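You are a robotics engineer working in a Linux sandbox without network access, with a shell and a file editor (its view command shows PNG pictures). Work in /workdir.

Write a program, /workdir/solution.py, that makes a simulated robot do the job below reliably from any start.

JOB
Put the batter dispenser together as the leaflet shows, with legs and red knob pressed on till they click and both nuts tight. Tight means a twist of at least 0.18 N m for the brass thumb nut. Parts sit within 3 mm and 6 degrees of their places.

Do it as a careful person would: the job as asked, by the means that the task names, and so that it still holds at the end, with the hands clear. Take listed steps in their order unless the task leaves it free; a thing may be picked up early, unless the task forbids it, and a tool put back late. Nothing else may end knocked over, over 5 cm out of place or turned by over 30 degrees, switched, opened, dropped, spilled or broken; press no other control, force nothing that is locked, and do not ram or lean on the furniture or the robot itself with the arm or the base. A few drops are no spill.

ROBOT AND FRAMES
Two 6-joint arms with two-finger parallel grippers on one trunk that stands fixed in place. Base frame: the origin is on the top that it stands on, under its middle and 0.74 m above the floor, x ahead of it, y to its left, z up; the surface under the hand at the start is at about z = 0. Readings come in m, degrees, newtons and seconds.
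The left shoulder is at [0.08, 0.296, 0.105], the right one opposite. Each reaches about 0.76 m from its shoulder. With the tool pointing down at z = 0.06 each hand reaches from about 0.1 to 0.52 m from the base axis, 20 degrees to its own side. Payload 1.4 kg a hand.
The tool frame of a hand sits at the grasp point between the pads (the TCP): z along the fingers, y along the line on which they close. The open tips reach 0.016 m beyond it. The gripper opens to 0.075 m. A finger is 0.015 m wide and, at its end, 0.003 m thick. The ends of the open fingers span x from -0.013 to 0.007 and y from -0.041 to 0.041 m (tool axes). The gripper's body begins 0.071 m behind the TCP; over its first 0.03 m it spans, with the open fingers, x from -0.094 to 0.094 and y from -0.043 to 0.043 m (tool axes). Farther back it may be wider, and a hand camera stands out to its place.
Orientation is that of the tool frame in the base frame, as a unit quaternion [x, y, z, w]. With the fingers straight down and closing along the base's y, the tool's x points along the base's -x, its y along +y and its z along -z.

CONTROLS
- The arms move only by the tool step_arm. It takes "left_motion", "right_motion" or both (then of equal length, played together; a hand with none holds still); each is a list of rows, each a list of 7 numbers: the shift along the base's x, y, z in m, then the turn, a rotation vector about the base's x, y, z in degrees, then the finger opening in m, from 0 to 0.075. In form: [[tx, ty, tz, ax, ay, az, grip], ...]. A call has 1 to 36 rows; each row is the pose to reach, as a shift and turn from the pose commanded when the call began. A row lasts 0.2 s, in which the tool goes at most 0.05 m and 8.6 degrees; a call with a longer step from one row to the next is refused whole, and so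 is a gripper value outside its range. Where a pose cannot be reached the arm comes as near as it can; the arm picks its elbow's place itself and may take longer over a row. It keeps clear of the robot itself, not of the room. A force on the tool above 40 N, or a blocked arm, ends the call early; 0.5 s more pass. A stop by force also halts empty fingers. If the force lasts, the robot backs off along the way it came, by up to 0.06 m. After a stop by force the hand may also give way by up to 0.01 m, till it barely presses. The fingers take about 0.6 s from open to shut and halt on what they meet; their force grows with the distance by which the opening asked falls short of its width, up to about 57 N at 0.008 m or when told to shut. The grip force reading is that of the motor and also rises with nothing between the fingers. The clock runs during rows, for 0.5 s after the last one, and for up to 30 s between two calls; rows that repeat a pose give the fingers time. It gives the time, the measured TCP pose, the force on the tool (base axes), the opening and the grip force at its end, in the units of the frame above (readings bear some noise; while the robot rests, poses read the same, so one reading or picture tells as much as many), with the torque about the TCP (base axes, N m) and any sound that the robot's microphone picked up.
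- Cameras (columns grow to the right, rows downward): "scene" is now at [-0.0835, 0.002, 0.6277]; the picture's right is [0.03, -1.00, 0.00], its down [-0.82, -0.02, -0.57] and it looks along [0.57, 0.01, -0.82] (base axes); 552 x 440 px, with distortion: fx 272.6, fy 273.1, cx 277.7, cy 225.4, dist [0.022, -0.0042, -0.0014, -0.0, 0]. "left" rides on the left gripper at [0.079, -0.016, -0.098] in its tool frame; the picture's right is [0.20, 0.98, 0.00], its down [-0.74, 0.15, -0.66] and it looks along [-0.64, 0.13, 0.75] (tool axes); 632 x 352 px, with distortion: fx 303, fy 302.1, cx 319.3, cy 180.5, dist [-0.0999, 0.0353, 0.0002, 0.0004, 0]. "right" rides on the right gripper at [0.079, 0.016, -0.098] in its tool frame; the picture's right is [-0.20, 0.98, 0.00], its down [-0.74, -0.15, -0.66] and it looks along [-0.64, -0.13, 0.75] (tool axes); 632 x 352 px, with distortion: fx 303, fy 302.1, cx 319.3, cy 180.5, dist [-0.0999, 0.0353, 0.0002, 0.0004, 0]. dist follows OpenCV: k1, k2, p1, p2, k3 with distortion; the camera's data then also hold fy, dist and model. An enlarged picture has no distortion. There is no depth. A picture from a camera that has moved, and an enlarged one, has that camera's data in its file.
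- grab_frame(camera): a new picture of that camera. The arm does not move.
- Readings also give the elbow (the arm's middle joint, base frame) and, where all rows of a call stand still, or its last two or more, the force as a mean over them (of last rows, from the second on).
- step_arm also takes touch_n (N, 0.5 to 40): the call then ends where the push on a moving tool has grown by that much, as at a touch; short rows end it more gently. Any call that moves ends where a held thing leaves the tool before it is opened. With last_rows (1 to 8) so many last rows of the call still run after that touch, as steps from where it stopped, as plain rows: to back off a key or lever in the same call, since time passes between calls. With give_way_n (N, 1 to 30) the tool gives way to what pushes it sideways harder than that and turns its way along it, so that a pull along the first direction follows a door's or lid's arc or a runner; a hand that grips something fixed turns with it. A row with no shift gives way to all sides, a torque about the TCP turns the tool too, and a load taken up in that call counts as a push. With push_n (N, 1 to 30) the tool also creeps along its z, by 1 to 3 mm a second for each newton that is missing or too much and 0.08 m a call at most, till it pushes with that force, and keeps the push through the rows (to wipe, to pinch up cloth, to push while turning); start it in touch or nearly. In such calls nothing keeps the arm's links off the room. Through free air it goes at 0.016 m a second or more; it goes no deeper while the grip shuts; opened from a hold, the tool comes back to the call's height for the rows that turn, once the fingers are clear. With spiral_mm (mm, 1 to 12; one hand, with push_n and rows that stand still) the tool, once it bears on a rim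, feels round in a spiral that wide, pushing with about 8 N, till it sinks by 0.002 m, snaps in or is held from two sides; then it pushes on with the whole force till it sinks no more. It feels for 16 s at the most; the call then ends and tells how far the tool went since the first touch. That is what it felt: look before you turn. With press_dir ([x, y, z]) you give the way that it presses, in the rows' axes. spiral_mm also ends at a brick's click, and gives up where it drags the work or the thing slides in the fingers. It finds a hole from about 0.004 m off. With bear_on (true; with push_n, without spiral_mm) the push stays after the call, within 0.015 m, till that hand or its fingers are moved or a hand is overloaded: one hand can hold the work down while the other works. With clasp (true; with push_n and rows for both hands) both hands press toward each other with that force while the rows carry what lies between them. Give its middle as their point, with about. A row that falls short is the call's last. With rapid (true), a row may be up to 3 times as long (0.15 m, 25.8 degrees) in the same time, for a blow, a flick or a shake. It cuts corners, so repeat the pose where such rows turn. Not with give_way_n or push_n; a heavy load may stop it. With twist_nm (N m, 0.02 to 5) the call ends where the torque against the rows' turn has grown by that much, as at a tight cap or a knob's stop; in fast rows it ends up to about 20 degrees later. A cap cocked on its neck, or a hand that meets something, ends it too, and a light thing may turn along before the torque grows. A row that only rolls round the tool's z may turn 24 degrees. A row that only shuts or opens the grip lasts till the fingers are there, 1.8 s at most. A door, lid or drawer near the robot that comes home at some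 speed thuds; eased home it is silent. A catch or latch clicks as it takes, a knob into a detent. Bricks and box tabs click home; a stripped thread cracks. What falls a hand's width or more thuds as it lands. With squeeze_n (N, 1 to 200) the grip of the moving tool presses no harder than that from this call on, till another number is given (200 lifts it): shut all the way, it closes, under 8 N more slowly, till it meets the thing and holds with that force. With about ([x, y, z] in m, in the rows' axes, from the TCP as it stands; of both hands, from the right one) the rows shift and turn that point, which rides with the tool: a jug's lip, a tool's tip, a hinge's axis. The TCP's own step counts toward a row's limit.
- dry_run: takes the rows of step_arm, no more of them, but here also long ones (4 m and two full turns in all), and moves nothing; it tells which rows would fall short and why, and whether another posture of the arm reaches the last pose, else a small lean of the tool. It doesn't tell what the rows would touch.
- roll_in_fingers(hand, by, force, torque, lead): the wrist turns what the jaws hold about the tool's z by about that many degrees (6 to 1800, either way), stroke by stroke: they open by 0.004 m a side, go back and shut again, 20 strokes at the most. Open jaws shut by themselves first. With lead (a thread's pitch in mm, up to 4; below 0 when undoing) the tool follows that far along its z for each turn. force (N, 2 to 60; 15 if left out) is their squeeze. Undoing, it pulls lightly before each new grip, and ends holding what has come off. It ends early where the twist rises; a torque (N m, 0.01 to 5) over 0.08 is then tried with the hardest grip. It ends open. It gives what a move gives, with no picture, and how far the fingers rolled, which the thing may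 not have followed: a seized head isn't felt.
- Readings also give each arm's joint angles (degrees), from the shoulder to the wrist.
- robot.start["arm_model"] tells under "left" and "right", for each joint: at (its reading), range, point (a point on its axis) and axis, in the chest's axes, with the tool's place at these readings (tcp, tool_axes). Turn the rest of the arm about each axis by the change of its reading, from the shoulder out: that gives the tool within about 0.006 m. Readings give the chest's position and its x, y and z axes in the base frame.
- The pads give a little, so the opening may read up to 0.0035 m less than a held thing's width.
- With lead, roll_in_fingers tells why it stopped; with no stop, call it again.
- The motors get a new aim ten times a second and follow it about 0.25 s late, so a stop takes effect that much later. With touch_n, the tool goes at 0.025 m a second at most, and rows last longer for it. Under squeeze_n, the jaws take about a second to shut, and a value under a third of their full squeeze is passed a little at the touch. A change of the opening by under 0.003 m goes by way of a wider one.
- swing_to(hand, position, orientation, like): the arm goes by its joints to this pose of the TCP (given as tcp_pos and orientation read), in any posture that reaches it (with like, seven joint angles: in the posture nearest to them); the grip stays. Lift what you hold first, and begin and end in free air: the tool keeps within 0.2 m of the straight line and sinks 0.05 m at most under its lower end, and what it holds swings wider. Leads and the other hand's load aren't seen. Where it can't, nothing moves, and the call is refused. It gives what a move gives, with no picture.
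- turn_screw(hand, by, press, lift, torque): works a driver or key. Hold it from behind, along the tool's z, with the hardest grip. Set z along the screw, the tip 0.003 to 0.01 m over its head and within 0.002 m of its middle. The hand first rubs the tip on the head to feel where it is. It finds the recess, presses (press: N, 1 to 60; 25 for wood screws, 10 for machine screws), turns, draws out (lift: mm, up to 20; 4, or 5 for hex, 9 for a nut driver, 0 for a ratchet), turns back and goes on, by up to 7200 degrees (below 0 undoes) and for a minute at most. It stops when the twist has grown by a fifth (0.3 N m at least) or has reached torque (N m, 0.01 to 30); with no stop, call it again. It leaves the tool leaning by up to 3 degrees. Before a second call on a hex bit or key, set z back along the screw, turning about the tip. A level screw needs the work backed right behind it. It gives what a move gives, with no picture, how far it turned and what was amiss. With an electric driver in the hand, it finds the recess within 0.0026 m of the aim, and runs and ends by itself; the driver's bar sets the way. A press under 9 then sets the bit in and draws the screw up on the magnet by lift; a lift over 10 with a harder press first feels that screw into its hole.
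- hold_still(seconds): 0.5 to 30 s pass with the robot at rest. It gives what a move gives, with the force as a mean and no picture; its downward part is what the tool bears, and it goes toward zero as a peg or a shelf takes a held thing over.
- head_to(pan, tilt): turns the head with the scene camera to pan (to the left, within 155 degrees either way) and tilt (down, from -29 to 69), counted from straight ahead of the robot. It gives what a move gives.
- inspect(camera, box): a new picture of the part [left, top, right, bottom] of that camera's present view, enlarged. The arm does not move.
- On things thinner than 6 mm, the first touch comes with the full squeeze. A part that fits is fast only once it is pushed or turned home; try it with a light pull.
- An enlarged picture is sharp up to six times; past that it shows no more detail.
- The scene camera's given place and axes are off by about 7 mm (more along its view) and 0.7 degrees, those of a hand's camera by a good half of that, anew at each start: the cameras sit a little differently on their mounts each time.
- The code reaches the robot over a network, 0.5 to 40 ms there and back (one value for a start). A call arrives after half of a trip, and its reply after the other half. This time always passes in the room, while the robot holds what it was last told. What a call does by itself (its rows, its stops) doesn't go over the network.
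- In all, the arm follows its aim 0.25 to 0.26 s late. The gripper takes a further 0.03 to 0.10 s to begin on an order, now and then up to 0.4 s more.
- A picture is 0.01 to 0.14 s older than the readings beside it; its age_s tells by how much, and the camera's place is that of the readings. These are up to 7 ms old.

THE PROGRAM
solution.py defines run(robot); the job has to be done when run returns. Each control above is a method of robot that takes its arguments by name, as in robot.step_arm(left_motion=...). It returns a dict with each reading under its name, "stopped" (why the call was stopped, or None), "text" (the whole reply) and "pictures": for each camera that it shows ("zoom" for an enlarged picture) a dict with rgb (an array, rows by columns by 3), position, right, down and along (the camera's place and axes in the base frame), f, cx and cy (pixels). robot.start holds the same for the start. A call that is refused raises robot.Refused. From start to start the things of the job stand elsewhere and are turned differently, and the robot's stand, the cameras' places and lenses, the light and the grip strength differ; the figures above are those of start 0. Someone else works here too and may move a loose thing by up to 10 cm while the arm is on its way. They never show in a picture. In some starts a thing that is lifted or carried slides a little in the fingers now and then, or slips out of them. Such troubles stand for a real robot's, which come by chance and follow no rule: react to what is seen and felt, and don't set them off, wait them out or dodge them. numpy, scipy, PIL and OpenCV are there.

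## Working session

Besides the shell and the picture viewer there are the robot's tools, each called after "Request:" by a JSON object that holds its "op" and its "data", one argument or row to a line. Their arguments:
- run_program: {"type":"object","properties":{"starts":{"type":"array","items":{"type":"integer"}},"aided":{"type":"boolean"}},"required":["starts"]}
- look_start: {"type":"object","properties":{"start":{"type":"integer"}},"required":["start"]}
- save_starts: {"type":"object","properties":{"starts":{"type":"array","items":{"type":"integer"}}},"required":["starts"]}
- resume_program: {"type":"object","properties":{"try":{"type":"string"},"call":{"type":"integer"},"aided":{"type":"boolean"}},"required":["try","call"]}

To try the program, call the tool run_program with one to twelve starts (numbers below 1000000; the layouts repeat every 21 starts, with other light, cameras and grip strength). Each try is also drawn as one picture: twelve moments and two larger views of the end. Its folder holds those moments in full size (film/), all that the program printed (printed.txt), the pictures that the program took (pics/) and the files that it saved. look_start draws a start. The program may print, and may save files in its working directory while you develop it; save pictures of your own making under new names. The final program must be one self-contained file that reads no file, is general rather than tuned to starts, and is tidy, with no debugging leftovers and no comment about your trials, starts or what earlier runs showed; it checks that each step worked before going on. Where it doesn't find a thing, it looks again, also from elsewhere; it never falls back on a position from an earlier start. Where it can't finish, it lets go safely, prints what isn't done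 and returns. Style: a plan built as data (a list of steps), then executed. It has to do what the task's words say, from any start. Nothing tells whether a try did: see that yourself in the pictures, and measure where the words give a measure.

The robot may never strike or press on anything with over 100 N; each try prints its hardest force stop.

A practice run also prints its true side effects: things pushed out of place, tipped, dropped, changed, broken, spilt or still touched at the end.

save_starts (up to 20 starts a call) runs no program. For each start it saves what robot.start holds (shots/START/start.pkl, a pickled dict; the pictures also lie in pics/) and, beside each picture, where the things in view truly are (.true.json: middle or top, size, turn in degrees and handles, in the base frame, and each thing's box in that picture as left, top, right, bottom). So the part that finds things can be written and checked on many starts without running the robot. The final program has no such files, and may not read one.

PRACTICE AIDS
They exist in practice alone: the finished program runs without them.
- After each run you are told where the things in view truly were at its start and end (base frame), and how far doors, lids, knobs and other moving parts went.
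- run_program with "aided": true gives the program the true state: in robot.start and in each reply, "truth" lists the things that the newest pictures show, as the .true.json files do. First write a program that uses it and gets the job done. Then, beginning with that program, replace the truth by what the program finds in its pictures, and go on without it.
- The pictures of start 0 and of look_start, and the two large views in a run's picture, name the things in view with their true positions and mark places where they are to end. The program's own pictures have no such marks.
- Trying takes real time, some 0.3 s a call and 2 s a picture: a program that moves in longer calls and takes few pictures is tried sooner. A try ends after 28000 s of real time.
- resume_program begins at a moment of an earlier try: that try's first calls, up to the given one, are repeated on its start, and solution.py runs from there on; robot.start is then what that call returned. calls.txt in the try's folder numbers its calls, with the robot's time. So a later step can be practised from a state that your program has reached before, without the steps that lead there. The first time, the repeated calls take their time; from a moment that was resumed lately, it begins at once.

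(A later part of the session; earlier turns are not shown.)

```bash
cd /workdir && cat src/10_geometry.py src/20_shapes.py
```

```text
"""Puts the batter dispenser together as its leaflet shows.

Parts are found with the scene camera and measured by fitting the edges of their shapes to the
pictures. Each arm learns its own pose error from views of the dispenser's base. Every move is
checked against a model of the table, and every step is checked by sight before the next begins.
Lengths are in metres and angles in degrees; only the shapes are written in millimetres.
"""
import copy
from collections import Counter, namedtuple
from contextlib import contextmanager, suppress
from functools import lru_cache
from itertools import product

import cv2
import numpy as np
from scipy.linalg import block_diag
from scipy.sparse.csgraph import dijkstra
from scipy.spatial import ConvexHull
from scipy.spatial.transform import Rotation

MM = 1e-3
UP = np.array([0.0, 0.0, 1.0])
norm = np.linalg.norm


class Setback(Exception):
    """A step did not work out; it may be tried again."""


TROUBLE = (Setback, ValueError, IndexError)  # a fit that breaks down is a setback as well


# ---------------------------------------------------------------- geometry

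def rx(a):
    c, s = np.cos(np.radians(a)), np.sin(np.radians(a))
    return np.array([[1, 0, 0], [0, c, -s], [0, s, c]])


def ry(a):
    c, s = np.cos(np.radians(a)), np.sin(np.radians(a))
    return np.array([[c, 0, s], [0, 1, 0], [-s, 0, c]])


def rz(a):
    c, s = np.cos(np.radians(a)), np.sin(np.radians(a))
    return np.array([[c, -s, 0], [s, c, 0], [0, 0, 1]])


def pose(p=(0, 0, 0), R=np.eye(3)):
    T = np.eye(4)
    T[:3, :3], T[:3, 3] = R, p
    return T


def inv(T):
    return pose(-T[:3, :3].T @ T[:3, 3], T[:3, :3].T)


def apply(T, points):
    return np.asarray(points) @ T[:3, :3].T + T[:3, 3]


def unit(v):
    v = np.asarray(v, float)
    return v / (norm(v, axis=-1, keepdims=True) + 1e-12)


def wrap(a):
    return (a + 180) % 360 - 180


def heading(v):
    return np.degrees(np.arctan2(v[1], v[0]))


def lean(T):
    return np.degrees(np.arccos(np.clip(T[2, 2], -1, 1)))


def raised(T, height):
    return pose(UP * height) @ T


def twist(x):
    """Pose from a shift and a rotation vector in radians."""
    return pose(x[:3], Rotation.from_rotvec(x[3:]).as_matrix())


def untwist(T):
    return np.r_[T[:3, 3], Rotation.from_matrix(T[:3, :3]).as_rotvec()]


def between(A, B):
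    """Shift and turn, along the base's axes, that lead from pose A to pose B."""
    turn = Rotation.from_matrix(B[:3, :3] @ A[:3, :3].T).as_rotvec(degrees=True)
    return np.r_[B[:3, 3] - A[:3, 3], turn]


def shifted(A, d):
    return pose(A[:3, 3] + d[:3], Rotation.from_rotvec(d[3:], degrees=True).as_matrix() @ A[:3, :3])


def line(A, B, step=0.02, turn=6.0):
    d = between(A, B)
    n = int(max(norm(d[:3]) / step, norm(d[3:]) / turn)) + 1
    return [shifted(A, d * k / n) for k in range(1, n + 1)]


def align(a, b):
    """Smallest rotation that takes direction a to direction b."""
    axis = np.cross(unit(a), unit(b))
    return Rotation.from_rotvec(unit(axis) * np.arctan2(norm(axis), unit(a) @ unit(b))).as_matrix()


def adjoint(T):
    """Carries a small twist from frame T into the frame that T is given in."""
    R = T[:3, :3]
    return np.block([[R, np.cross(T[:3, 3], R.T).T], [np.zeros((3, 3)), R]])


def doubt(mm, degrees, pivot=(0, 0, 0)):
    """Covariance of a pose that may be off by a shift and by a turn about a pivot."""
    A = adjoint(pose(pivot))
    return A @ np.diag(np.r_[np.ones(3) * mm * MM, np.radians(np.ones(3) * degrees)] ** 2) @ A.T


# ---------------------------------------------------------------- kinematics
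# Joints: swivel, shoulder, elbow, wrist pitch, wrist yaw, roll; side is 1 for left, -1 for right.

JOINT_LOW = np.array([-135, -70, 29, -88, -88, -118])
JOINT_HIGH = np.array([135, 110, 172, 88, 88, 118])
WRIST_TO_TCP = np.array([0.044, 0, 0.1663])


def shoulder(side):
    return np.array([0.06, 0.3 * side, 0.105])


def chain(side, q):
    """Frames of the upper arm, forearm, wrist and tool."""
    upper = pose(shoulder(side), rz(q[0])) @ pose([0.02, 0, 0], ry(q[1]))
    fore = upper @ pose([0, 0, 0.264], ry(q[2]))
    wrist = fore @ pose([-0.06, 0, 0.245], ry(q[3]))
    R = rx(q[4]) @ rz(q[5])
    return upper, fore, wrist, wrist @ pose(R @ WRIST_TO_TCP + [0, 0, 0.074], R)


def joints(side, T):
    """Joint angles for a tool pose; NaN where it is out of reach."""
    w = T[:3, 3] - T[:3, :3] @ WRIST_TO_TCP - shoulder(side)
    swivel = heading(w)
    M = rz(-swivel) @ T[:3, :3]
    pitch = np.arctan2(M[0, 2], M[2, 2]) % (2 * np.pi)
    r, z = np.hypot(w[0], w[1]) - 0.02 - 0.074 * np.sin(pitch), w[2] - 0.074 * np.cos(pitch)
    fore = np.hypot(0.06, 0.245)
    c = (r * r + z * z - 0.264 ** 2 - fore ** 2) / (2 * 0.264 * fore)
    if abs(c) > 1.02:
        return np.full(6, np.nan)
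    c = np.clip(c, -1, 1)
    bend = np.arccos(c)
    a = np.arctan2(r, z) - np.arctan2(fore * np.sin(bend), 0.264 + fore * c)
    b = bend + np.arctan2(0.06, 0.245)
    rest = [a, b, pitch - a - b, -np.arcsin(np.clip(M[1, 2], -1, 1)), np.arctan2(M[1, 0], M[1, 1])]
    return np.r_[swivel, np.degrees(rest)]


def slack(q):
    """Degrees left to the nearest joint limit; a wrist near the swivel axis counts as one."""
    if np.isnan(q[0]):
        return -99.0
    a, b, c = np.radians(np.cumsum(q[1:4]))
    out = 0.02 + 0.264 * np.sin(a) + 0.245 * np.sin(b) - 0.06 * np.cos(b) + 0.074 * np.sin(c)
    return min((q - JOINT_LOW).min(), (JOINT_HIGH - q).min(), (out - 0.04) * 250)


def tool_pose(point, azimuth, tilt, pad=(0, 0, 0)):
    """Tool tilted from straight down toward an azimuth, jaws level, with its spot `pad` at `point`."""
    return pose(point, rz(azimuth) @ ry(180 - tilt)) @ pose(-np.asarray(pad, float))


# ---------------------------------------------------------------- solids

Edges = namedtuple("Edges", "point along outward weight dark")


def joined(pieces):
    return Edges(*map(np.concatenate, zip(*pieces)))


class Solid:
    """A body with edges to look for (unless its weight is 0), that hides things and takes up room."""

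    def __init__(self, frame, centre, radius, dark=False, weight=1.0, crease=0.6):
        self.frame, self.centre, self.radius = frame, centre, radius
        self.dark, self.weight, self.crease = dark, weight, crease

    def moved(self, T):
        other = copy.copy(self)
        other.frame, other.centre = T @ self.frame, apply(T, self.centre)
        return other

    def edges(self, eye, step):
        e = joined(self.own_edges(apply(inv(self.frame), eye), step))
        R = self.frame[:3, :3].T
        return apply(self.frame, e.point), e.along @ R, e.outward @ R, e.weight * self.weight, e.dark * self.dark

    def hides(self, points, eye):
        ray = unit(points - eye)
        near = norm(np.cross(self.centre - eye, ray), axis=1) < self.radius
        if near.any():
            back = inv(self.frame)
            near[near] = self.own_hides(apply(back, points[near]), apply(back, eye))
        return near

    def distance(self, points):
        return self.own_distance(apply(inv(self.frame), points))


class Turned(Solid):
    """Solid of revolution; its profile of (r, z) runs out along the bottom, up, and in along the top.
    All edges but its upright sides count `ends` times."""

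    def __init__(self, profile, at=(0, 0), ends=1, **looks):
        self.p, self.ends = np.array(profile, float) * MM, ends
        self.d = np.roll(self.p, -1, 0) - self.p
        self.n = unit(np.c_[self.d[:, 1], -self.d[:, 0]])
        middle = (self.p[:, 1].min() + self.p[:, 1].max()) / 2
        frame = pose([at[0] * MM, at[1] * MM, 0])
        super().__init__(frame, frame[:3, 3] + UP * middle, norm(self.p - [0, middle], axis=1).max(), **looks)

    def own_edges(self, eye, step):
        for i, (r, z) in enumerate(self.p):
            a, b = self.n[i - 1], self.n[i]
            if r > 0:
                t = np.linspace(0, 2 * np.pi, max(16, int(2 * np.pi * r / step)), endpoint=False)
                u = np.c_[np.cos(t), np.sin(t), 0 * t]
                P, before, after = u * r + UP * z, u * a[0] + UP * a[1], u * b[0] + UP * b[1]
                faces = ((eye - P) * before).sum(1) > 0, ((eye - P) * after).sum(1) > 0
                convex, rim = a[0] * b[1] > a[1] * b[0], faces[0] != faces[1]
                crease = (a @ b < 0.8) * self.crease * (1 if convex else 0.5)
                weight = np.where(rim, convex, faces[0] * crease) * min(1, 2 * np.pi * r / step / len(t))
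                yield P, np.cross(UP, u), unit(before + after), weight * self.ends, rim
            if b[0] > 0.05 and r + self.d[i, 0] / 2 > 0:
                c = (b[0] * r - b[1] * (eye[2] - z)) / (b[0] * np.hypot(eye[0], eye[1]) + 1e-12)
                n = int(norm(self.d[i]) / step) + 1
                k, one = (np.arange(n)[:, None] + 0.5) / n, np.ones((n, 1))
                for t in np.arctan2(eye[1], eye[0]) + np.array([1, -1]) * np.arccos(c) if abs(c) < 1 else ():
                    u = np.array([np.cos(t), np.sin(t), 0])
                    d = u * self.d[i, 0] + UP * self.d[i, 1]
                    weight = one[:, 0] * (self.ends if self.d[i, 0] else 1)
                    yield u * r + UP * z + k * d, one * unit(d), one * (u * b[0] + UP * b[1]), weight, one[:, 0]

    def own_hides(self, P, eye):
        d, hit = eye - P, np.zeros(len(P), bool)
        with np.errstate(all="ignore"):
            for (r0, z0), (dr, dz) in zip(self.p, self.d):
                if dz == 0:
                    t = (z0 - P[:, 2]) / d[:, 2]
                    r = norm(P[:, :2] + t[:, None] * d[:, :2], axis=1)
                    hit |= (t > 0) & (t < 1) & (abs(r - r0 - dr / 2) < abs(dr) / 2)
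                elif r0 + dr / 2 > 0:
                    m, n = r0 + dr / dz * (P[:, 2] - z0), dr / dz * d[:, 2]
                    a, b = (d[:, :2] ** 2).sum(1) - n * n, (P[:, :2] * d[:, :2]).sum(1) - m * n
                    root = np.sqrt(b * b - a * ((P[:, :2] ** 2).sum(1) - m * m))
                    for t in ((root - b) / a, (-root - b) / a):
                        hit |= (t > 0) & (t < 1) & (abs(P[:, 2] + t * d[:, 2] - z0 - dz / 2) < abs(dz) / 2)
        return hit

    def own_distance(self, P):
        w = np.c_[np.hypot(P[:, 0], P[:, 1]), P[:, 2]][:, None] - self.p
        t = np.clip((w * self.d).sum(2) / (self.d ** 2).sum(1), 0, 1)
        crossed = ((w[..., 1] < 0) != (w[..., 1] < self.d[:, 1])) & ((w * self.n).sum(2) * self.d[:, 1] < 0)
        return norm(w - t[..., None] * self.d, axis=2).min(1) * np.where(crossed.sum(1) % 2, -1, 1)


class Hull(Solid):
    """Convex solid round the given corners."""

    def __init__(self, corners, **looks):
        V = np.array(corners, float) * MM
        hull = ConvexHull(V)
        N = hull.equations[:, :3]
        self.planes = np.unique(hull.equations.round(6), axis=0)
        self.lines = [(*V[np.delete(hull.simplices[i], k)], N[i], N[j]) for i in range(len(N))
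                      for k, j in enumerate(hull.neighbors[i]) if j > i and N[i] @ N[j] < 0.9999]
        super().__init__(pose(), V.mean(0), norm(V - V.mean(0), axis=1).max(), **looks)

    def own_edges(self, eye, step):
        A, B, a, b = map(np.array, zip(*self.lines))
        faces = ((eye - A) * a).sum(1) > 0, ((eye - A) * b).sum(1) > 0
        rim = faces[0] != faces[1]
        weight = np.where(rim, 1, faces[0] * ((a * b).sum(1) < 0.8) * self.crease)
        n = (norm(B - A, axis=1) / step).astype(int) + 1
        i = np.repeat(np.arange(len(n)), n)
        k = (np.arange(len(i)) - (np.cumsum(n) - n)[i] + 0.5) / n[i]
        yield A[i] + k[:, None] * (B - A)[i], unit(B - A)[i], unit(a + b)[i], weight[i], rim[i]

    def own_hides(self, P, eye):
        d = (eye - P) @ self.planes[:, :3].T
        d[abs(d) < 1e-12] = 1e-12
        t = -(P @ self.planes[:, :3].T + self.planes[:, 3]) / d
        return np.where(d < 0, t, 0).max(1).clip(0) < np.where(d > 0, t, 1).min(1).clip(None, 1)

    def own_distance(self, P):
        return (P @ self.planes[:, :3].T + self.planes[:, 3]).max(1)


class Balls(Solid):
    """A rough body made of balls, given as rows of x, y, z and radius in metres."""

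    def __init__(self, rows):
        self.at, self.r = rows[:, :3], rows[:, 3]
        centre = self.at.mean(0)
        super().__init__(pose(), centre, (norm(self.at - centre, axis=1) + self.r).max(), weight=0)

    def own_hides(self, P, eye):
        c = self.at - eye
        t = np.clip(unit(P - eye) @ c.T, 0, norm(P - eye, axis=1)[:, None])
        return ((c * c).sum(1) - 2 * t * (unit(P - eye) @ c.T) + t * t < self.r ** 2).any(1)

    def own_distance(self, P):
        squares = (P * P).sum(1)[:, None] - 2 * P @ self.at.T + (self.at ** 2).sum(1)
        return (np.sqrt(squares.clip(0)) - self.r).min(1)


def box(xs, ys, zs, **looks):
    return Hull([(x, y, z) for x in xs for y in ys for z in zs], **looks)


def tube(inner, outer, low, high, **more):
    return Turned([(inner, low), (outer, low), (outer, high), (inner, high)], **more)


def bore(radius, z, **more):
    """The mouth of a hole in a level face."""
    return tube(radius, radius + 0.01, z - 0.01, z + 0.01, **more)


def moved(solids, T):
    return [s.moved(T) for s in solids]


# ---------------------------------------------------------------- the parts (millimetres, z up)

SOCKETS = [70 * rz(a)[:2, 0] for a in (90, 205, 335)]
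STUDS = [(0, 61), (0, -61)]
BLOCK_HOLES = (-72, -24, 24, 72)
PLATE = [(70.5 * np.sign(rz(q + 45)[0, 0]) + 15.1 * rz(q + a)[0, 0],
          66.5 * np.sign(rz(q + 45)[1, 0]) + 15.1 * rz(q + a)[1, 0] + 10)
         for q in (0, 90, 180, 270) for a in range(0, 91, 15)]

SHAPES = {
    "base": [Hull([(x, y, z) for x, y in PLATE for z in (0.9, 9.7)]),
             tube(28.5, 31.3, 9.7, 14, dark=True, crease=0)]
    + [Turned([(4.1, 9.7), (10, 9.7), (10, 23.2), (9.3, 24), (5, 24), (4.1, 22.3)], at=s) for s in SOCKETS],
    "cup": [Turned([(0, 0.6), (27, 0.6), (27, 35.4), (23.8, 35.4), (23.8, 3), (0, 3)])],
    "leg": [Turned([(0, 0), (2.3, 0), (3.9, 3.7), (3.9, 12), (5.9, 12), (5.9, 117.6), (3.9, 117.6),
                    (3.9, 126.3), (2.3, 130), (0, 130)], crease=0.2, ends=3)],
    "ring": [tube(53.2, 61.8, 0.6, 11.3, dark=True), box((62, 75.8), (-15.8, 15.8), (0.6, 11.5), dark=True)]
    + [tube(4.6, 10.2, 0.4, 11.7, at=s, dark=True) for s in SOCKETS]
    + [Hull([(x, s * y, z) for x in (62, 75.8)
             for y, z in ((10.2, 11.5), (15.8, 11.5), (15.8, 28), (13, 28), (10.2, 24.5))], dark=True)
       for s in (1, -1)],
    "funnel": [Turned([(7, 3), (10.5, 3), (10.5, 18), (51.6, 60), (51.6, 74), (59.2, 74), (59.2, 76), (51.6, 76),
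                       (51.6, 115), (51.1, 115), (51.1, 61.2), (7, 18.5)], crease=0.4),
               box((51.6, 81.5), (-9.1, 9.1), (82, 93.6), weight=0.5),
               Hull([(x, s * y, z) for x in (81.5, 145.5) for s in (1, -1)
                     for y, z in ((7.2, 79.2), (9.3, 81.3), (9.3, 94.2), (7.2, 96.3))], dark=True, crease=0)]
    + [box((-9.8, 9.8), (np.sign(y) * 51.6, np.sign(y) * 71), (110.3, 115)) for _, y in STUDS]
    + [Turned([(0, 115), (2.85, 115), (2.85, 136.1), (1.9, 137), (0, 137)], at=s, weight=1.5) for s in STUDS],
    "plunger": [Turned([(0, 0), (3, 0), (4.9, 4), (4.9, 18), (9.9, 18), (9.9, 28), (4.95, 33.3), (4.95, 137.6),
                        (3, 137.6), (3, 145.8), (1.3, 148), (0, 148)], crease=0.2, ends=3)],
    "bar": [box((-71, 71), (-9.8, 9.8), (0.1, 10.1), dark=True), bore(5.4, 10.1)]
    + [bore(3.5, 10.1, at=(y, 0)) for _, y in STUDS],
    "nut": [Turned([(3.15, 0.8), (4.2, 0), (9.1, 0), (9.1, 1.9), (12.7, 2.9), (12.7, 12.8), (3.15, 12.8)])],
    "knob": [Turned([(0, 0), (8.6, 0), (12.7, 3), (14.8, 8), (15, 13), (14.8, 18), (12.9, 22), (8.2, 25), (0, 25)],
                    crease=0)],
    "block": [box((-100, 100), (-28, 28), (0, 22))],
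    "rest": [Turned([(54, 0), (64, 0), (64, 3), (58, 3), (58, 74), (54, 74)])],
    "leaflet": [Hull([(x, y + d, z) for x in (-210, 210) for y, z in ((-96, 1), (52, 265)) for d in (0, 2)]),
                Hull([(x, y, z) for x in (-200, 200) for y, z in ((-85, 0), (96, 0), (58, 250))], weight=0)],
}
# A part that has slipped out of the fingers may lie in another way, which counts as a kind of its own:
# how the part then lies, and how it is to be laid down so that it falls on by a quarter turn.
Fallen = namedtuple("Fallen", "lies tipped")
FALLEN = {
    "nut on its head": Fallen(pose(UP * 12.8 * MM, rx(180)), pose(UP * 12.5 * MM, ry(80))),
    "nut on its rim": Fallen(pose([0, 7.5 * MM, 12.7 * MM], rx(90)), pose(UP * 3.3 * MM, rx(-45))),
    "bar on its side": Fallen(pose([0, 5.1 * MM, 9.8 * MM], rx(90)), pose(UP * 3.5 * MM, rx(-45))),
}
SHAPES |= {kind: moved(SHAPES[kind.split()[0]], fallen.lies) for kind, fallen in FALLEN.items()}


def fingers(opening):
    """Both fingers in the tool frame, each a slim tip on a thick root."""
    solids = []
    for side in (1, -1):
        tip, waist, root = ([(x, side * (opening / MM / 2 + y), z) for x, y, z in section] for section in (
            ((6.3, 0, 14.3), (-4.4, 0, 14.2), (6.8, 2.7, 15.2), (-3, 2.7, 14.2)),
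            ((6.5, 0, -12.8), (-27.3, 0, -12.8), (6.8, 7.7, -12.8), (-20, 6, -12.8)),
            ((6.9, 0, -58), (-65.6, 0, -58), (6.8, 26.6, -58), (-50, 20, -58))))
        solids += [Hull(tip + waist, dark=True, crease=0), Hull(waist + root, dark=True, crease=0)]
    return solids


PALM = box((-60, 8), (-45, 45), (-110, -63.5), weight=0)


def ball_row(first, last, count):
    return np.linspace(first, last, count) * MM


def placed(T, balls):
    return np.hstack([apply(T, balls[:, :3]), balls[:, 3:]])


# Balls that fill the robot's links, each in the frame of its link; the finger's y counts from its pad.
FINGER_BALLS = np.vstack([ball_row((5, 1.6, 13.8, 1.8), (3, 3.8, -13, 4), 6),
                          ball_row((-3, 1.6, 13.4, 1.8), (-23, 3.3, -13, 3.5), 7),
                          ball_row((-4, 2.5, 2, 2.5), (-10, 3.5, -13, 3.5), 3),
                          ball_row((1, 6, -22, 6.5), (-5, 13, -54, 13), 4),
                          ball_row((-14, 5.5, -22, 5.5), (-29, 12, -54, 12), 4),
                          ball_row((-29, 5, -22, 5), (-54, 11, -54, 11), 4),
                          ball_row((-72, 11, -64, 13), (-84, 11, -68, 12), 2)])
HAND_BALLS = np.vstack([ball_row((-76, y, -84, 20), (-12, y, -84, 20), 4) for y in (-26, 0, 26)]
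                       + [ball_row((-44, 0, -112, 31), (-44, 0, -170, 31), 3)])
CAMERA_BALLS = np.vstack([ball_row((79, -16, -98, 13), (88, -18, -109, 14), 2),
                          ball_row((66, -14, -116, 10), (0, -5, -138, 10), 5)])
LINK_BALLS = (ball_row((0, 0, 60, 45), (0, 0, 264, 55), 5),
              ball_row((-55, 0, 40, 50), (-60, 0, 245, 42), 6),
              np.array([(0, 0, 30, 40), (-45, 0, 60, 36), (-78, 0, 74, 44)]) * MM)
FEET = [tube(0, 50, 0, 60, at=(-5, 0), weight=0)] \
    + [tube(0, 48, 0, 140, at=(60, y), weight=0) for y in (300, -300)] \
    + [box((10, 92), (y - 102, y + 102), (0, 6), weight=0) for y in (300, -300)]
MAST = Hull([(x + dx, y, z) for x, z in ((0, 60), (-170, 620)) for dx in (-22, 22) for y in (-22, 22)], weight=0)
WALL = box((730, 800), (-1000, 1000), (0, 1000), weight=0)
```

```bash
cd /workdir && cat src/30_vision.py src/50_table.py src/60_grasps.py
```

```text
# ---------------------------------------------------------------- fitting shapes to pictures

FAINT_EDGE = 0.012
Sight = namedtuple("Sight", "T score info")


def camera_pose(picture):
    u, _, vt = np.linalg.svd(np.array([picture["right"], picture["down"], picture["along"]]).T)
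    return pose(picture["position"], u @ vt)


class View:
    """A picture without distortion, taken from camera pose T."""

    def __init__(self, picture, T):
        self.rgb, self.T, self.f = picture["rgb"], T, picture["f"]
        self.centre = np.array([picture["cx"], picture["cy"]])
        self.size = np.array(self.rgb.shape[1::-1])
        light = np.log(cv2.GaussianBlur(self.rgb.astype(np.float32), (0, 0), 0.9) + 25)
        r, g, b = cv2.split(cv2.GaussianBlur(light, (0, 0), 0.8))
        planes = np.dstack([light @ np.float32([0.3, 0.5, 0.2]), 1.5 * (r - b), 1.5 * (r + b - 2 * g)])
        self.gx, self.gy = cv2.Sobel(planes, -1, 1, 0, scale=1 / 8), cv2.Sobel(planes, -1, 0, 1, scale=1 / 8)
        self.field = None

    def pixel(self, P):
        """Pixel of points given in the camera's frame."""
        return P[..., :2] / P[..., 2:] * self.f + self.centre

    def outline(self, solids, T, blockers=(), gap=5):
        """Edge points, in their own frame, that solids at pose T show in this view."""
        eye = apply(inv(T), self.T[:3, 3])
        step = max(gap * min(norm(eye - s.centre) for s in solids) / self.f, 0.4 * MM)
        e = joined([s.edges(eye, step) for s in solids if s.weight])
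        P = apply(inv(self.T) @ T, e.point)
        uv = self.pixel(P)
        seen = (e.weight > 0) & (P[:, 2] > 0.02) & (uv > 3).all(1) & (uv < self.size - 4).all(1)
        lifted = e.point + 0.2 * MM * e.outward
        for s in solids:
            seen[seen] = ~s.hides(lifted[seen], eye)
        lifted = apply(T, lifted)
        for s in blockers:
            seen[seen] = ~s.hides(lifted[seen], self.T[:3, 3])
        broadside = 2 * norm(np.cross(e.along, unit(e.point - eye)), axis=1)
        return Edges(*(a[seen] for a in e._replace(weight=e.weight * broadside.clip(0.05, 1))))

    def project(self, e, T):
        """Pixels of edge points, their outward normals, and how a twist of T moves them along those."""
        C = inv(self.T) @ T
        P = apply(C, e.point)
        uv = self.pixel(P)
        t = unit(self.pixel(apply(C, e.point + 1e-4 * e.along)) - uv)
        n = np.c_[t[:, 1], -t[:, 0]]
        n[((self.pixel(apply(C, e.point + 1e-4 * e.outward)) - uv) * n).sum(1) < 0] *= -1
        g = np.c_[n, -(n * P[:, :2]).sum(1) / P[:, 2]] * self.f / P[:, 2:] @ C[:3, :3]
        return uv, n, np.c_[g, np.cross(e.point, g)]

    def match(self, uv, n, dark, reach):
        """Offset along each normal to the likeliest edge, and how clear and sharp that edge is (0 to 1)."""
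        k = np.arange(-reach - 3, reach + 3.01, 0.5)
        at = (uv[:, None] + k[:, None] * n[:, None]).astype(np.float32)
        gx, gy = (cv2.remap(g, at[..., 0], at[..., 1], cv2.INTER_LINEAR) for g in (self.gx, self.gy))
        across, along = gx * n[:, None, :1] + gy * n[:, None, 1:], gy * n[:, None, :1] - gx * n[:, None, 1:]
        a, b = (across ** 2).sum(2), (along ** 2).sum(2)
        clear = np.clip((a - 3 * b) / (a + b + FAINT_EDGE ** 2), 0, 1)
        clear[dark[:, None] * across[..., 0] < 0] *= 0.1
        m = np.sqrt(a)
        beside = np.minimum(np.roll(m, 5, 1), np.roll(m, -5, 1))
        clear *= np.clip(1.8 * (1 - beside / (m + 1e-9)), 0, 1)
        peak = (m >= np.roll(m, 1, 1)) & (m > np.roll(m, -1, 1)) & (abs(k) <= reach + 0.5)
        merit = peak * clear * m ** 0.35 * np.exp(-0.5 * (k / reach) ** 2)
        i, j = np.arange(len(uv)), merit.argmax(1)
        left, middle, right = m[i, j - 1], m[i, j], m[i, j + 1]
        fine = np.clip(0.25 * (left - right) / (left - 2 * middle + right - 1e-9), -0.25, 0.25)
        return k[j] + fine, clear[i, j] * (merit.max(1) > 0)

    def slide(self, e, T, reach, count):
        """The best places for an outline that slides over the picture, as (merit, pose)."""
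        if self.field is None:
            xx, yy, xy = (self.gx ** 2).sum(2), (self.gy ** 2).sum(2), (self.gx * self.gy).sum(2)
            total = xx + yy + (1.5 * FAINT_EDGE) ** 2
            field = np.dstack([(xx - yy) / total, 2 * xy / total, self.gx[..., 0] / total ** 0.5,
                               self.gy[..., 0] / total ** 0.5])
            self.field = cv2.GaussianBlur(field, (0, 0), 1.5)[::2, ::2]
        uv, n, _ = self.project(e, T)
        c = apply(inv(self.T) @ T, e.point.mean(0))
        r = int(reach * self.f / c[2] / 2) + 1
        field = cv2.copyMakeBorder(self.field, r, r + 1, r, r + 1, cv2.BORDER_CONSTANT)
        wanted = np.c_[n[:, 0] ** 2 - n[:, 1] ** 2, 2 * n[:, 0] * n[:, 1], n * e.dark[:, None]]
        weight = e.weight / ((n @ n.T) ** 8 @ e.weight + 0.05 * e.weight.sum()) ** 0.7
        wanted *= (weight / (1 + 0.5 * e.dark) / weight.sum())[:, None]
        merit = np.zeros((2 * r + 1, 2 * r + 1), np.float32)
        for (u, v), w in zip(np.round(uv / 2).astype(int), wanted.astype(np.float32)):
            merit += field[v:v + 2 * r + 1, u:u + 2 * r + 1] @ w
        peaks = np.argwhere(merit >= cv2.dilate(merit, np.ones((7, 7), np.uint8)))
        for v, u in sorted(peaks, key=lambda p: -merit[p[0], p[1]])[:count]:
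            to = c + np.array([u - r, v - r, 0]) * 2 * c[2] / self.f
            yield merit[v, u], self.T @ pose(R=align(c, to)) @ inv(self.T) @ T

    def refine(self, solids, T, guess, cover, blockers=(), reaches=(6, 4, 3, 2, 2), gap=5):
        """Pulls the pose T onto the picture's edges, held by the prior (guess, cover).
        All edges may lie a little too far out or in; that bias is fitted along with the pose."""
        prior = np.linalg.inv(cover)
        for reach in reaches:
            e = self.outline(solids, T, blockers, gap)
            if len(e.point) < 12:
                return Sight(guess, 0.0, np.zeros((6, 6)))
            uv, n, J = self.project(e, T)
            d, clear = self.match(uv, n, e.dark, reach)
            slop = max(1.0, 0.2 * MM * self.f / norm(apply(T, e.point.mean(0)) - self.T[:3, 3]))
            left, off = d, untwist(inv(guess) @ T)
            for scale in (reach, reach / 2, reach / 4, reach / 4):
                w = clear * e.weight / (1 + (left / scale) ** 2) ** 2 / (4 * max(scale, 0.7) ** 2)
                share = w / (w.sum() + (0.4 * slop) ** -2)
                weighted = (J - share @ J) * w[:, None]
                info = weighted.T @ J
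                x = np.linalg.solve(info + prior, weighted.T @ d - prior @ off)
                left = d - J @ x - share @ (d - J @ x)
            T = T @ twist(x)
        return Sight(T, np.average(clear * np.exp(-0.5 * ((d - J @ x) / slop) ** 2), weights=e.weight), info)

    def shrunk(self, factor):
        rgb = cv2.resize(self.rgb, None, fx=1 / factor, fy=1 / factor, interpolation=cv2.INTER_AREA)
        cx, cy = (self.centre + 0.5) / factor - 0.5
        return View({"rgb": rgb, "f": self.f / factor, "cx": cx, "cy": cy}, self.T)

    def places(self, solids, guesses, reach, blockers, count):
        """The likeliest poses up to `reach` beside the guessed ones, each with its guess."""
        found = []
        for T in guesses:
            e = self.outline(solids, T, blockers, gap=3)
            if len(e.point) >= 12:
                found += [(merit, start, T) for merit, start in self.slide(e, T, reach, count)]
        return [place[1:] for place in sorted(found, key=lambda p: -p[0])[:count]]

    def locate(self, solids, guesses, cover, reach, blockers=(), tries=3):
        """Finds solids up to `reach` beside one of the guessed poses: first in a coarse picture,
        then in this one, where the best fit is shaken out of any false hold along its long edges."""
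        def best(view, starts, *settings):
            fits = [(view.refine(solids, T, guess, cover, blockers, *settings), guess) for T, guess in starts]
            return sorted(fits, key=lambda f: -merit_of(*f, cover))

        uv = self.project(self.outline(solids, guesses[0], blockers), guesses[0])[0]
        if len(uv) < 12:
            return Sight(guesses[0], 0.0, np.zeros((6, 6)))
        coarse = self.shrunk(np.clip(round(norm(uv - uv.mean(0), axis=1).max() / 70), 1, 3))
        rough = best(coarse, coarse.places(solids, guesses, reach, blockers, tries), (5, 3, 2), 3)
        sight, guess = best(self, [(s.T, T) for s, T in rough[:2]] + [(guesses[0], guesses[0])])[0]
        shaken = best(self, [(T, guess) for T, _ in self.places(solids, [sight.T], min(reach, 0.007), blockers, 3)])
        return max([sight] + [s for s, _ in shaken], key=lambda s: merit_of(s, guess, cover))

    def evidence(self, solids, T, blockers):
        """How much more of the solids' outline lies on edges than chance would have it."""
        e = self.outline(solids, T, blockers, gap=3)
        if len(e.point) < 12:
            return 0.0
        d, clear = self.match(*self.project(e, T)[:2], e.dark, 2)
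        return (clear * np.exp(-0.5 * (d / 1.5) ** 2) - 0.2) @ e.weight

    def best_turn(self, solids, sight, cover, blockers):
        """Tries a sight turned all round its axis, since what is nearly round fits fairly at any turn."""
        coarse, poses = self.shrunk(2), turned(sight.T, range(0, 360, 3))
        evidence = np.array([coarse.evidence(solids, T, blockers) for T in poses])
        peaks = np.flatnonzero((evidence >= np.roll(evidence, 1)) & (evidence >= np.roll(evidence, -1)))
        others = [self.refine(solids, poses[i], poses[i], cover, blockers)
                  for i in sorted(peaks, key=lambda i: -evidence[i])[:4]]
        return max([sight] + others, key=lambda s: self.evidence(solids, s.T, blockers) * (1.1 if s is sight else 1))

    def depths(self, T, step):
        """Pose T, and the same a step nearer to the camera and a step farther from it."""
        return [pose(k * step * unit(T[:3, 3] - self.T[:3, 3])) @ T for k in (0, -1, 1)]

    def floor(self, T, height=0.0):
        """Pose T stood upright and slid along the line of sight to the given height."""
        eye, ray = self.T[:3, 3], T[:3, 3] - self.T[:3, 3]
        return pose(eye + ray * (height - eye[2]) / ray[2], rz(heading(T[:3, 0])))


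def merit_of(sight, guess, cover):
    """A sight's score, less a share of its squared distance from the guess in standard deviations."""
    off = untwist(inv(guess) @ sight.T)
    return sight.score - 0.008 * off @ np.linalg.solve(cover, off)


def turned(T, angles):
    return [T @ pose(R=rz(a)) for a in angles]


def carried(cover, T):
    """A covariance given in frame T, as seen from the frame that T is given in."""
    return adjoint(T) @ cover @ adjoint(T).T


def blurred(info, cover):
    """Information that is left once noise of the given covariance is added."""
    return info @ np.linalg.inv(np.eye(6) + cover @ info)


def fuse(guess, cover, sights):
    """The pose that agrees best with a prior and with several sights."""
    terms = [Sight(guess, 1.0, np.linalg.inv(cover))] + list(sights)
    T = guess
    for _ in range(4):
        pull = sum(s.info @ untwist(inv(s.T) @ T) for s in terms)
        T = T @ twist(-np.linalg.solve(sum(s.info for s in terms), pull))
    return T


# ---------------------------------------------------------------- the table and the ways over it

PARKED = np.array([15, -48, 108, 15, 0, 0])
# The robot keeps its hands, as it reads them, well away from its body: a gap there counts as less room.
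SHYNESS = np.array([(-50, 5, 45, 55), (-50, 3, 15, 60)]) * MM
RIDES_ON = {"leg": "block", "plunger": "block", "funnel": "rest"}


class Thing:
    """Something at pose T. It is not `sure` while it has been missed there and not yet found again;
    once found again it has `strayed`, and may have fallen over."""

    def __init__(self, kind, T, fitted=False):
        self.kind, self.part, self.T, self.taken_at, self.fitted = kind, kind, T, T, fitted
        self.sure, self.strayed, self.tight = True, False, False

    def solids(self):
        return moved(SHAPES[self.kind], self.T)


@lru_cache(None)
def skin(kind):
    """Points about a centimetre apart on the surface of a part."""
    points = np.vstack([s.edges(np.array([1, 0, 0.5]), 0.01)[0] for s in SHAPES[kind]])
    return points[np.unique(np.round(points / 0.01), axis=0, return_index=True)[1]]


def gaps(balls, solids, far=0.06):
    """Distance, up to `far`, from each ball to the nearest of the solids."""
    flat = balls.reshape(-1, 4)
    gap = np.full(len(flat), far)
    for s in solids:
        near = ((flat[:, :3] - s.centre) ** 2).sum(1) < (s.radius + flat[:, 3] + gap.clip(0)) ** 2
        if near.any():
            gap[near] = np.minimum(gap[near], s.distance(flat[near, :3]) - flat[near, 3])
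    return gap.reshape(balls.shape[:-1])


def above_table(balls):
    return balls[..., 2] - balls[..., 3]


class Table:
    """What is known to be on the table, and moves that keep clear of it."""

    def __init__(self, rig):
        self.rig, self.things = rig, []
        self.random = np.random.default_rng(0)

    def all(self, kind, fitted=None):
        return [t for t in self.things if t.part == kind and fitted in (None, t.fitted)]

    def solids(self, without=()):
        for arm in self.rig.arms:
            if arm.held:
                arm.held.T = arm.tool() @ arm.grip
        return [s for t in self.things if t not in without for s in t.solids()]

    def blockers(self, camera, without=()):
        without = [*without, *(t for t in self.things if not t.sure)]
        return self.solids(without) + FEET + [s for arm in self.rig.arms for s in arm.blockers(camera)]

    def group(self, thing):
        """A thing that stands on the table, followed by those that it carries."""
        held = [arm.held for arm in self.rig.arms]

        def carrier(t):
            under = self.all("base" if t.fitted else RIDES_ON.get(t.kind))
            rides = under and t not in held and lean(t.T) < 20 \
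                and (t.fitted or abs(apply(inv(under[0].T), t.T[:3, 3])[1]) < 0.01 and t.T[2, 3] < 0.02)
            return under[0] if rides else t

        foot = carrier(thing)
        return [foot] + [t for t in self.things if carrier(t) is foot and t is not foot]

    def miss(self, thing):
        for t in self.group(thing):
            t.sure = False
        return Setback(f"the {thing.kind} is not where it was")

    def lose(self, arm):
        """Notes that a part has slipped out. It may have pushed its stand; a rod may be back in its hole."""
        thing, arm.held = arm.held, None
        thing.sure = False
        for stand in self.all(RIDES_ON.get(thing.kind)):
            thing.T = thing.taken_at if stand.kind == "block" else thing.T
            self.miss(stand)

    def clearance(self, arm, qs, opening, without=(), close=(), other=None):
        """Room that an arm and its load have at each of the joint readings, and the room between
        its fingers and the table or the `close` solids, which they are meant to come near."""
        links, hand = map(np.array, zip(*(arm.balls(q, opening) for q in qs)))
        read = np.array([placed(chain(arm.side, q)[3], arm.hand(opening)) for q in qs])
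        count = 2 * len(FINGER_BALLS) if close else 0
        if arm.held and arm.held not in without:
            load = np.array([apply(arm.frames(q)[3] @ arm.grip, skin(arm.held.kind)) for q in qs])
            hand = np.concatenate([hand, np.dstack([load, np.full(load.shape[:2], 2 * MM)])], axis=1)
        partner = self.rig.other(arm)
        things = self.solids([*without, arm.held, partner.held if other is not None else None]) + [MAST, WALL]
        things += [Balls(b) for b in partner.balls(partner.q() if other is None else other, partner.opening)]
        upper = links[:, None, :len(LINK_BALLS[0])]
        own = norm(hand[:, :, None, :3] - upper[..., :3], axis=3) - hand[:, :, None, 3] - upper[..., 3]
        body = np.concatenate([links[:, 2:], hand[:, count:]], axis=1)
        shy = np.interp(gaps(read, FEET + [MAST]).min(1), *SHYNESS)
        room = np.min([gaps(hand[:, :count + 1], things).min(1), gaps(body, things + list(close)).min(1),
                       above_table(body).min(1), 2 * gaps(hand, FEET).min(1), shy, 2 * own.min((1, 2))], axis=0)
        tips = hand[:, :count + 1]
        return room, np.minimum(gaps(tips, close), above_table(tips)).min(1)

    def escape(self, arm, q):
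        """Joint readings along the best short way from q into the open, on which nothing comes closer."""
        T, shares = arm.frames(q)[3], np.linspace(0, 1, 17)
        ways = [[arm.solve(P @ pose(-0.16 * k * UP * back)) for k in shares for P in [raised(T, 0.16 * k * up)]]
                for up, back in ((1, 0), (0.7, 0.5), (0, 1))]
        ways += [q + np.outer(45 * shares, [0, *way, 0, 0]) for way in ((-1, 0, 0), (-1, 0.5, 0), (0, -1, 0))]
        best = (-1, [q])
        for qs in map(np.array, ways):
            qs = qs[np.minimum.accumulate([*map(slack, qs)]) >= min(3, slack(q) - 1)]
            room = self.clearance(arm, qs, arm.opening)[0]
            value = np.where(np.minimum.accumulate(room) > min(room[0] - 2 * MM, 0.02), room.clip(None, 0.052), -1)
            value -= 0.0003 * np.arange(len(qs))
            if value.max() > best[0]:
                best = (value.max(), qs[:value.argmax() + 1])
        return best[1]

    def route(self, arm, goal):
        """Joint readings along a clear way to the goal, which keeps its distance between its ends."""
        first, last = self.escape(arm, arm.q()), self.escape(arm, goal)[::-1]
        ends = np.array([first[-1], last[0]])
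        tips = np.array([chain(arm.side, q)[3][:3, 3] for q in ends])
        given = self.clearance(arm, ends, arm.opening)[0] - 3 * MM
        least = min(3, slack(ends[0]) - 1, slack(ends[1]) - 1)

        def free(qs, margin):
            away = norm(np.array([chain(arm.side, q)[3][:3, 3] for q in qs])[:, None] - tips, axis=2)
            need = np.minimum(margin, (given + 4 * margin * away).min(1))
            return (self.clearance(arm, qs, arm.opening)[0] >= need) & (np.array([*map(slack, qs)]) >= least)

        def leg(a, b):
            return np.linspace(a, b, int(norm((b - a) * JOINT_WEIGHT) / 2.5) + 3)[1:]

        lifts = [end + k * np.array([0, *way, 0, 0]) for end in ends for k in (10, 25)
                 for way in ((-1, 0, 0), (0, -1, 0), (-1, 0.5, 0), (-1, 1, -1))]
        for margin, count in ((0.045, 20), (0.03, 40), (0.015, 60)):
            mix = self.random.uniform(-0.3, 1.3, (count, 1)).clip(0, 1)
            scatter = self.random.normal([0, -18, -5, -10, 0, 0], [12, 15, 15, 18, 15, 15], (count, 6))
            nodes = np.vstack([lifts, ends[0] + mix * (ends[1] - ends[0]) + scatter])
            nodes = np.vstack([ends, nodes[free(nodes, margin)]])
            cost, checked = norm((nodes[:, None] - nodes) * JOINT_WEIGHT, axis=2) + 5, set()
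            for _ in range(4 * count):
                before, way = dijkstra(cost, indices=0, return_predecessors=True)[1], [1]
                while way[0] > 0:
                    way.insert(0, before[way[0]])
                if way[0] < 0:
                    break
                for i, j in zip(way, way[1:]):
                    if (i, j) not in checked and not free(leg(nodes[i], nodes[j]), margin).all():
                        cost[i, j] = cost[j, i] = np.inf
                        break
                    checked.add((i, j))
                else:
                    return np.vstack([first, *(leg(nodes[i], nodes[j]) for i, j in zip(way, way[1:])), last])
        raise Setback(f"no clear way for the {arm.name} arm")

    def go(self, arm, goal):
        if slack(goal) < 0:
            raise Setback(f"out of the {arm.name} arm's reach")
        if abs(goal - arm.q()).max() > 2.5:
            arm.aim = arm.read
            arm.follow(self.route(arm, goal), 0.7 if arm.held else 1.0)
            arm.local, arm.aim = pose(), arm.read

    def reach(self, arm, T):
        """Takes the tool to a pose elsewhere, where the arm's present local correction doesn't apply."""
        self.go(arm, arm.solve(arm.local @ T))

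    def park(self, arm):
        self.go(arm, parked(arm))


def parked(arm):
    return PARKED * [arm.side, 1, 1, 1, 1, 1.0]


# ---------------------------------------------------------------- choosing grasps

Handling = namedtuple("Handling", "grasps turns width opening lift")
Site = namedtuple("Site", "T lift")
Hold = namedtuple("Hold", "merit arm grasp turns")
ROUND = range(0, 360, 10)
TILTS = (-24, -12, 0, 12, 20, 28, 34, 40, 45, 49, 54, 60, 68)
BACK_OFF = pose([0, 0, -0.045])


def side_grasps(height, pad, offsets=(0,), tilts=TILTS):
    """Tool poses, in a part's frame, that take it from both sides."""
    return [tool_pose(np.array([x, 0, height]) * MM, 0, tilt, np.array(pad) * MM) for x in offsets for tilt in tilts]


def wall_grasps(radius, height, pad, angles):
    """Tool poses that pinch a round wall."""
    return [tool_pose(rz(a) @ [radius * MM, 0, height * MM], a + way, tilt, np.array(pad) * MM)
            for a in angles for way in (90, -90) for tilt in TILTS]


HANDLING = {
    "cup": Handling(side_grasps(24, (0, 0, 6)), ROUND, 0.054, OPEN, 0.015),
    "leg": Handling(side_grasps(62, (-3, 0, 2)), ROUND, 0.012, 0.024, 0.03),
    "ring": Handling(wall_grasps(57.5, 9.3, (2, 0, 10.5), (28, 45, 62, 118, 133, 148, 163, 178, 232, 247, 262,
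                                                          277, 292, 307)), (0,), 0.009, 0.026, 0.02),
    "funnel": Handling(wall_grasps(51.4, 108, (0, 0, 5), (20, 35, 50, 62, 118, 130, 145, 160, 180, 200, 215, 230,
                                                         242, 298, 310, 325, 340)), (0,), 0.002, 0.022, 0.09),
    "plunger": Handling(side_grasps(127, (-1, 0, 4)), ROUND, 0.010, 0.024, 0.035),
    "bar": Handling(side_grasps(9, (2, 0, 10.5), (-55, -25, 0, 25)), (0, 180), 0.020, 0.044, 0.015),
    "nut": Handling(side_grasps(10.3, (1.5, 0, 10)), ROUND, 0.026, 0.044, 0.015),
    "knob": Handling(side_grasps(13, (0, 0, 8)), ROUND, 0.030, 0.048, 0.015),
    "nut on its head": Handling(side_grasps(9.3, (1.5, 0, 10), tilts=(45, 49)), ROUND, 0.026, 0.04, 0.015),
    "nut on its rim": Handling([pose(R=rz(turn)) @ T for T in side_grasps(20.5, (1.5, 0, 10), tilts=TILTS[:8])
                                for turn in (0, 180)], (0,), 0.012, 0.026, 0.015),
    "bar on its side": Handling(side_grasps(17.5, (2, 0, 10.5), (-25, 0, 25), TILTS[:8]), (0, 180), 0.01, 0.023, 0.015),
}
# Grasps near the ends of the bar, for passing it from hand to hand.
GIVING = side_grasps(9, (2, 0, 10.5), (-55,), (20, 28, 34, 40, 45))
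TAKING = side_grasps(6, (2, 0, 8), (-37, -25), (49, 54, 60, 68, 76))


def tilt_of(grasp):
    return np.degrees(np.arctan2(-grasp[2, 0], -grasp[2, 2]))


def rate(table, arm, thing, site, grasps, turns):
    """Merit of each grasp of a thing at a site, for each turn about its axis; below 0 it can't be done."""
    merit, cells, qs = np.full((len(grasps), len(turns)), -1.0), [], []
    for i, grasp in enumerate(grasps):
        for j, turn in enumerate(turns):
            at = site.T @ pose(R=rz(turn)) @ grasp
            if slack(arm.solve(at)) > 3:
                way = [arm.solve(P) for P in (at, at @ BACK_OFF, raised(at, site.lift))]
                if min(map(slack, way)) > 3:
                    cells.append((i, j))
                    qs += way
    if cells:
        close = [t for t in table.things if t is not thing and (t.fitted or t.kind in ("block", "rest"))]
        solids, handling = [s for t in close for s in t.solids()], HANDLING[thing.kind]
        room, fine = table.clearance(arm, qs, handling.opening, close + [thing],
                                     solids + moved(SHAPES[thing.kind], site.T), parked(table.rig.other(arm)))
        room, fine, spare = (np.reshape(v, (-1, 3)).min(1) for v in (room, fine, [*map(slack, qs)]))
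        shut = np.array([arm.balls(q, handling.width)[1][:2 * len(FINGER_BALLS)] for q in qs[::3]])
        fine = np.minimum(fine, gaps(shut, solids).min(1))
        worst = np.min([(room - 3 * MM) / (12 * MM), (fine - 0.3 * MM) / MM, (spare - 3) / 8], axis=0)
        tilt = np.array([tilt_of(grasps[i]) for i, _ in cells])
        bonus = spare.clip(0, 40) / 400 + 3 * room.clip(0, 0.04) + (70 - abs(tilt - 10)) / 200
        trust = np.reshape([*map(arm.trust, qs)], (-1, 3)).min(1)
        merit[tuple(np.transpose(cells))] = np.where(worst > 0, worst.clip(0, 1) * (0.7 + bonus) * trust, -1)
    return merit


def best_hold(table, thing, sites, arms, grasps=None):
    """The arm and grasp that serve best at all the sites, with the turn to take at each."""
    grasps, turns = grasps or HANDLING[thing.kind].grasps, HANDLING[thing.kind].turns
    best = Hold(0, None, None, None)
    for arm in arms:
        left, merits = np.arange(len(grasps)), []
        for site in sites:
            merits.append(np.full((len(grasps), len(turns)), -1.0))
            merits[-1][left] = rate(table, arm, thing, site, [grasps[i] for i in left], turns)
            left = left[merits[-1][left].max(1) > 0]
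        each = np.max(merits, axis=2)
        total = 0.8 * each.min(0) + 0.2 * each.mean(0)
        i = total.argmax()
        if each[:, i].min() > 0 and total[i] > best.merit:
            best = Hold(total[i], arm, grasps[i], [turns[m[i].argmax()] for m in merits])
    return best
```

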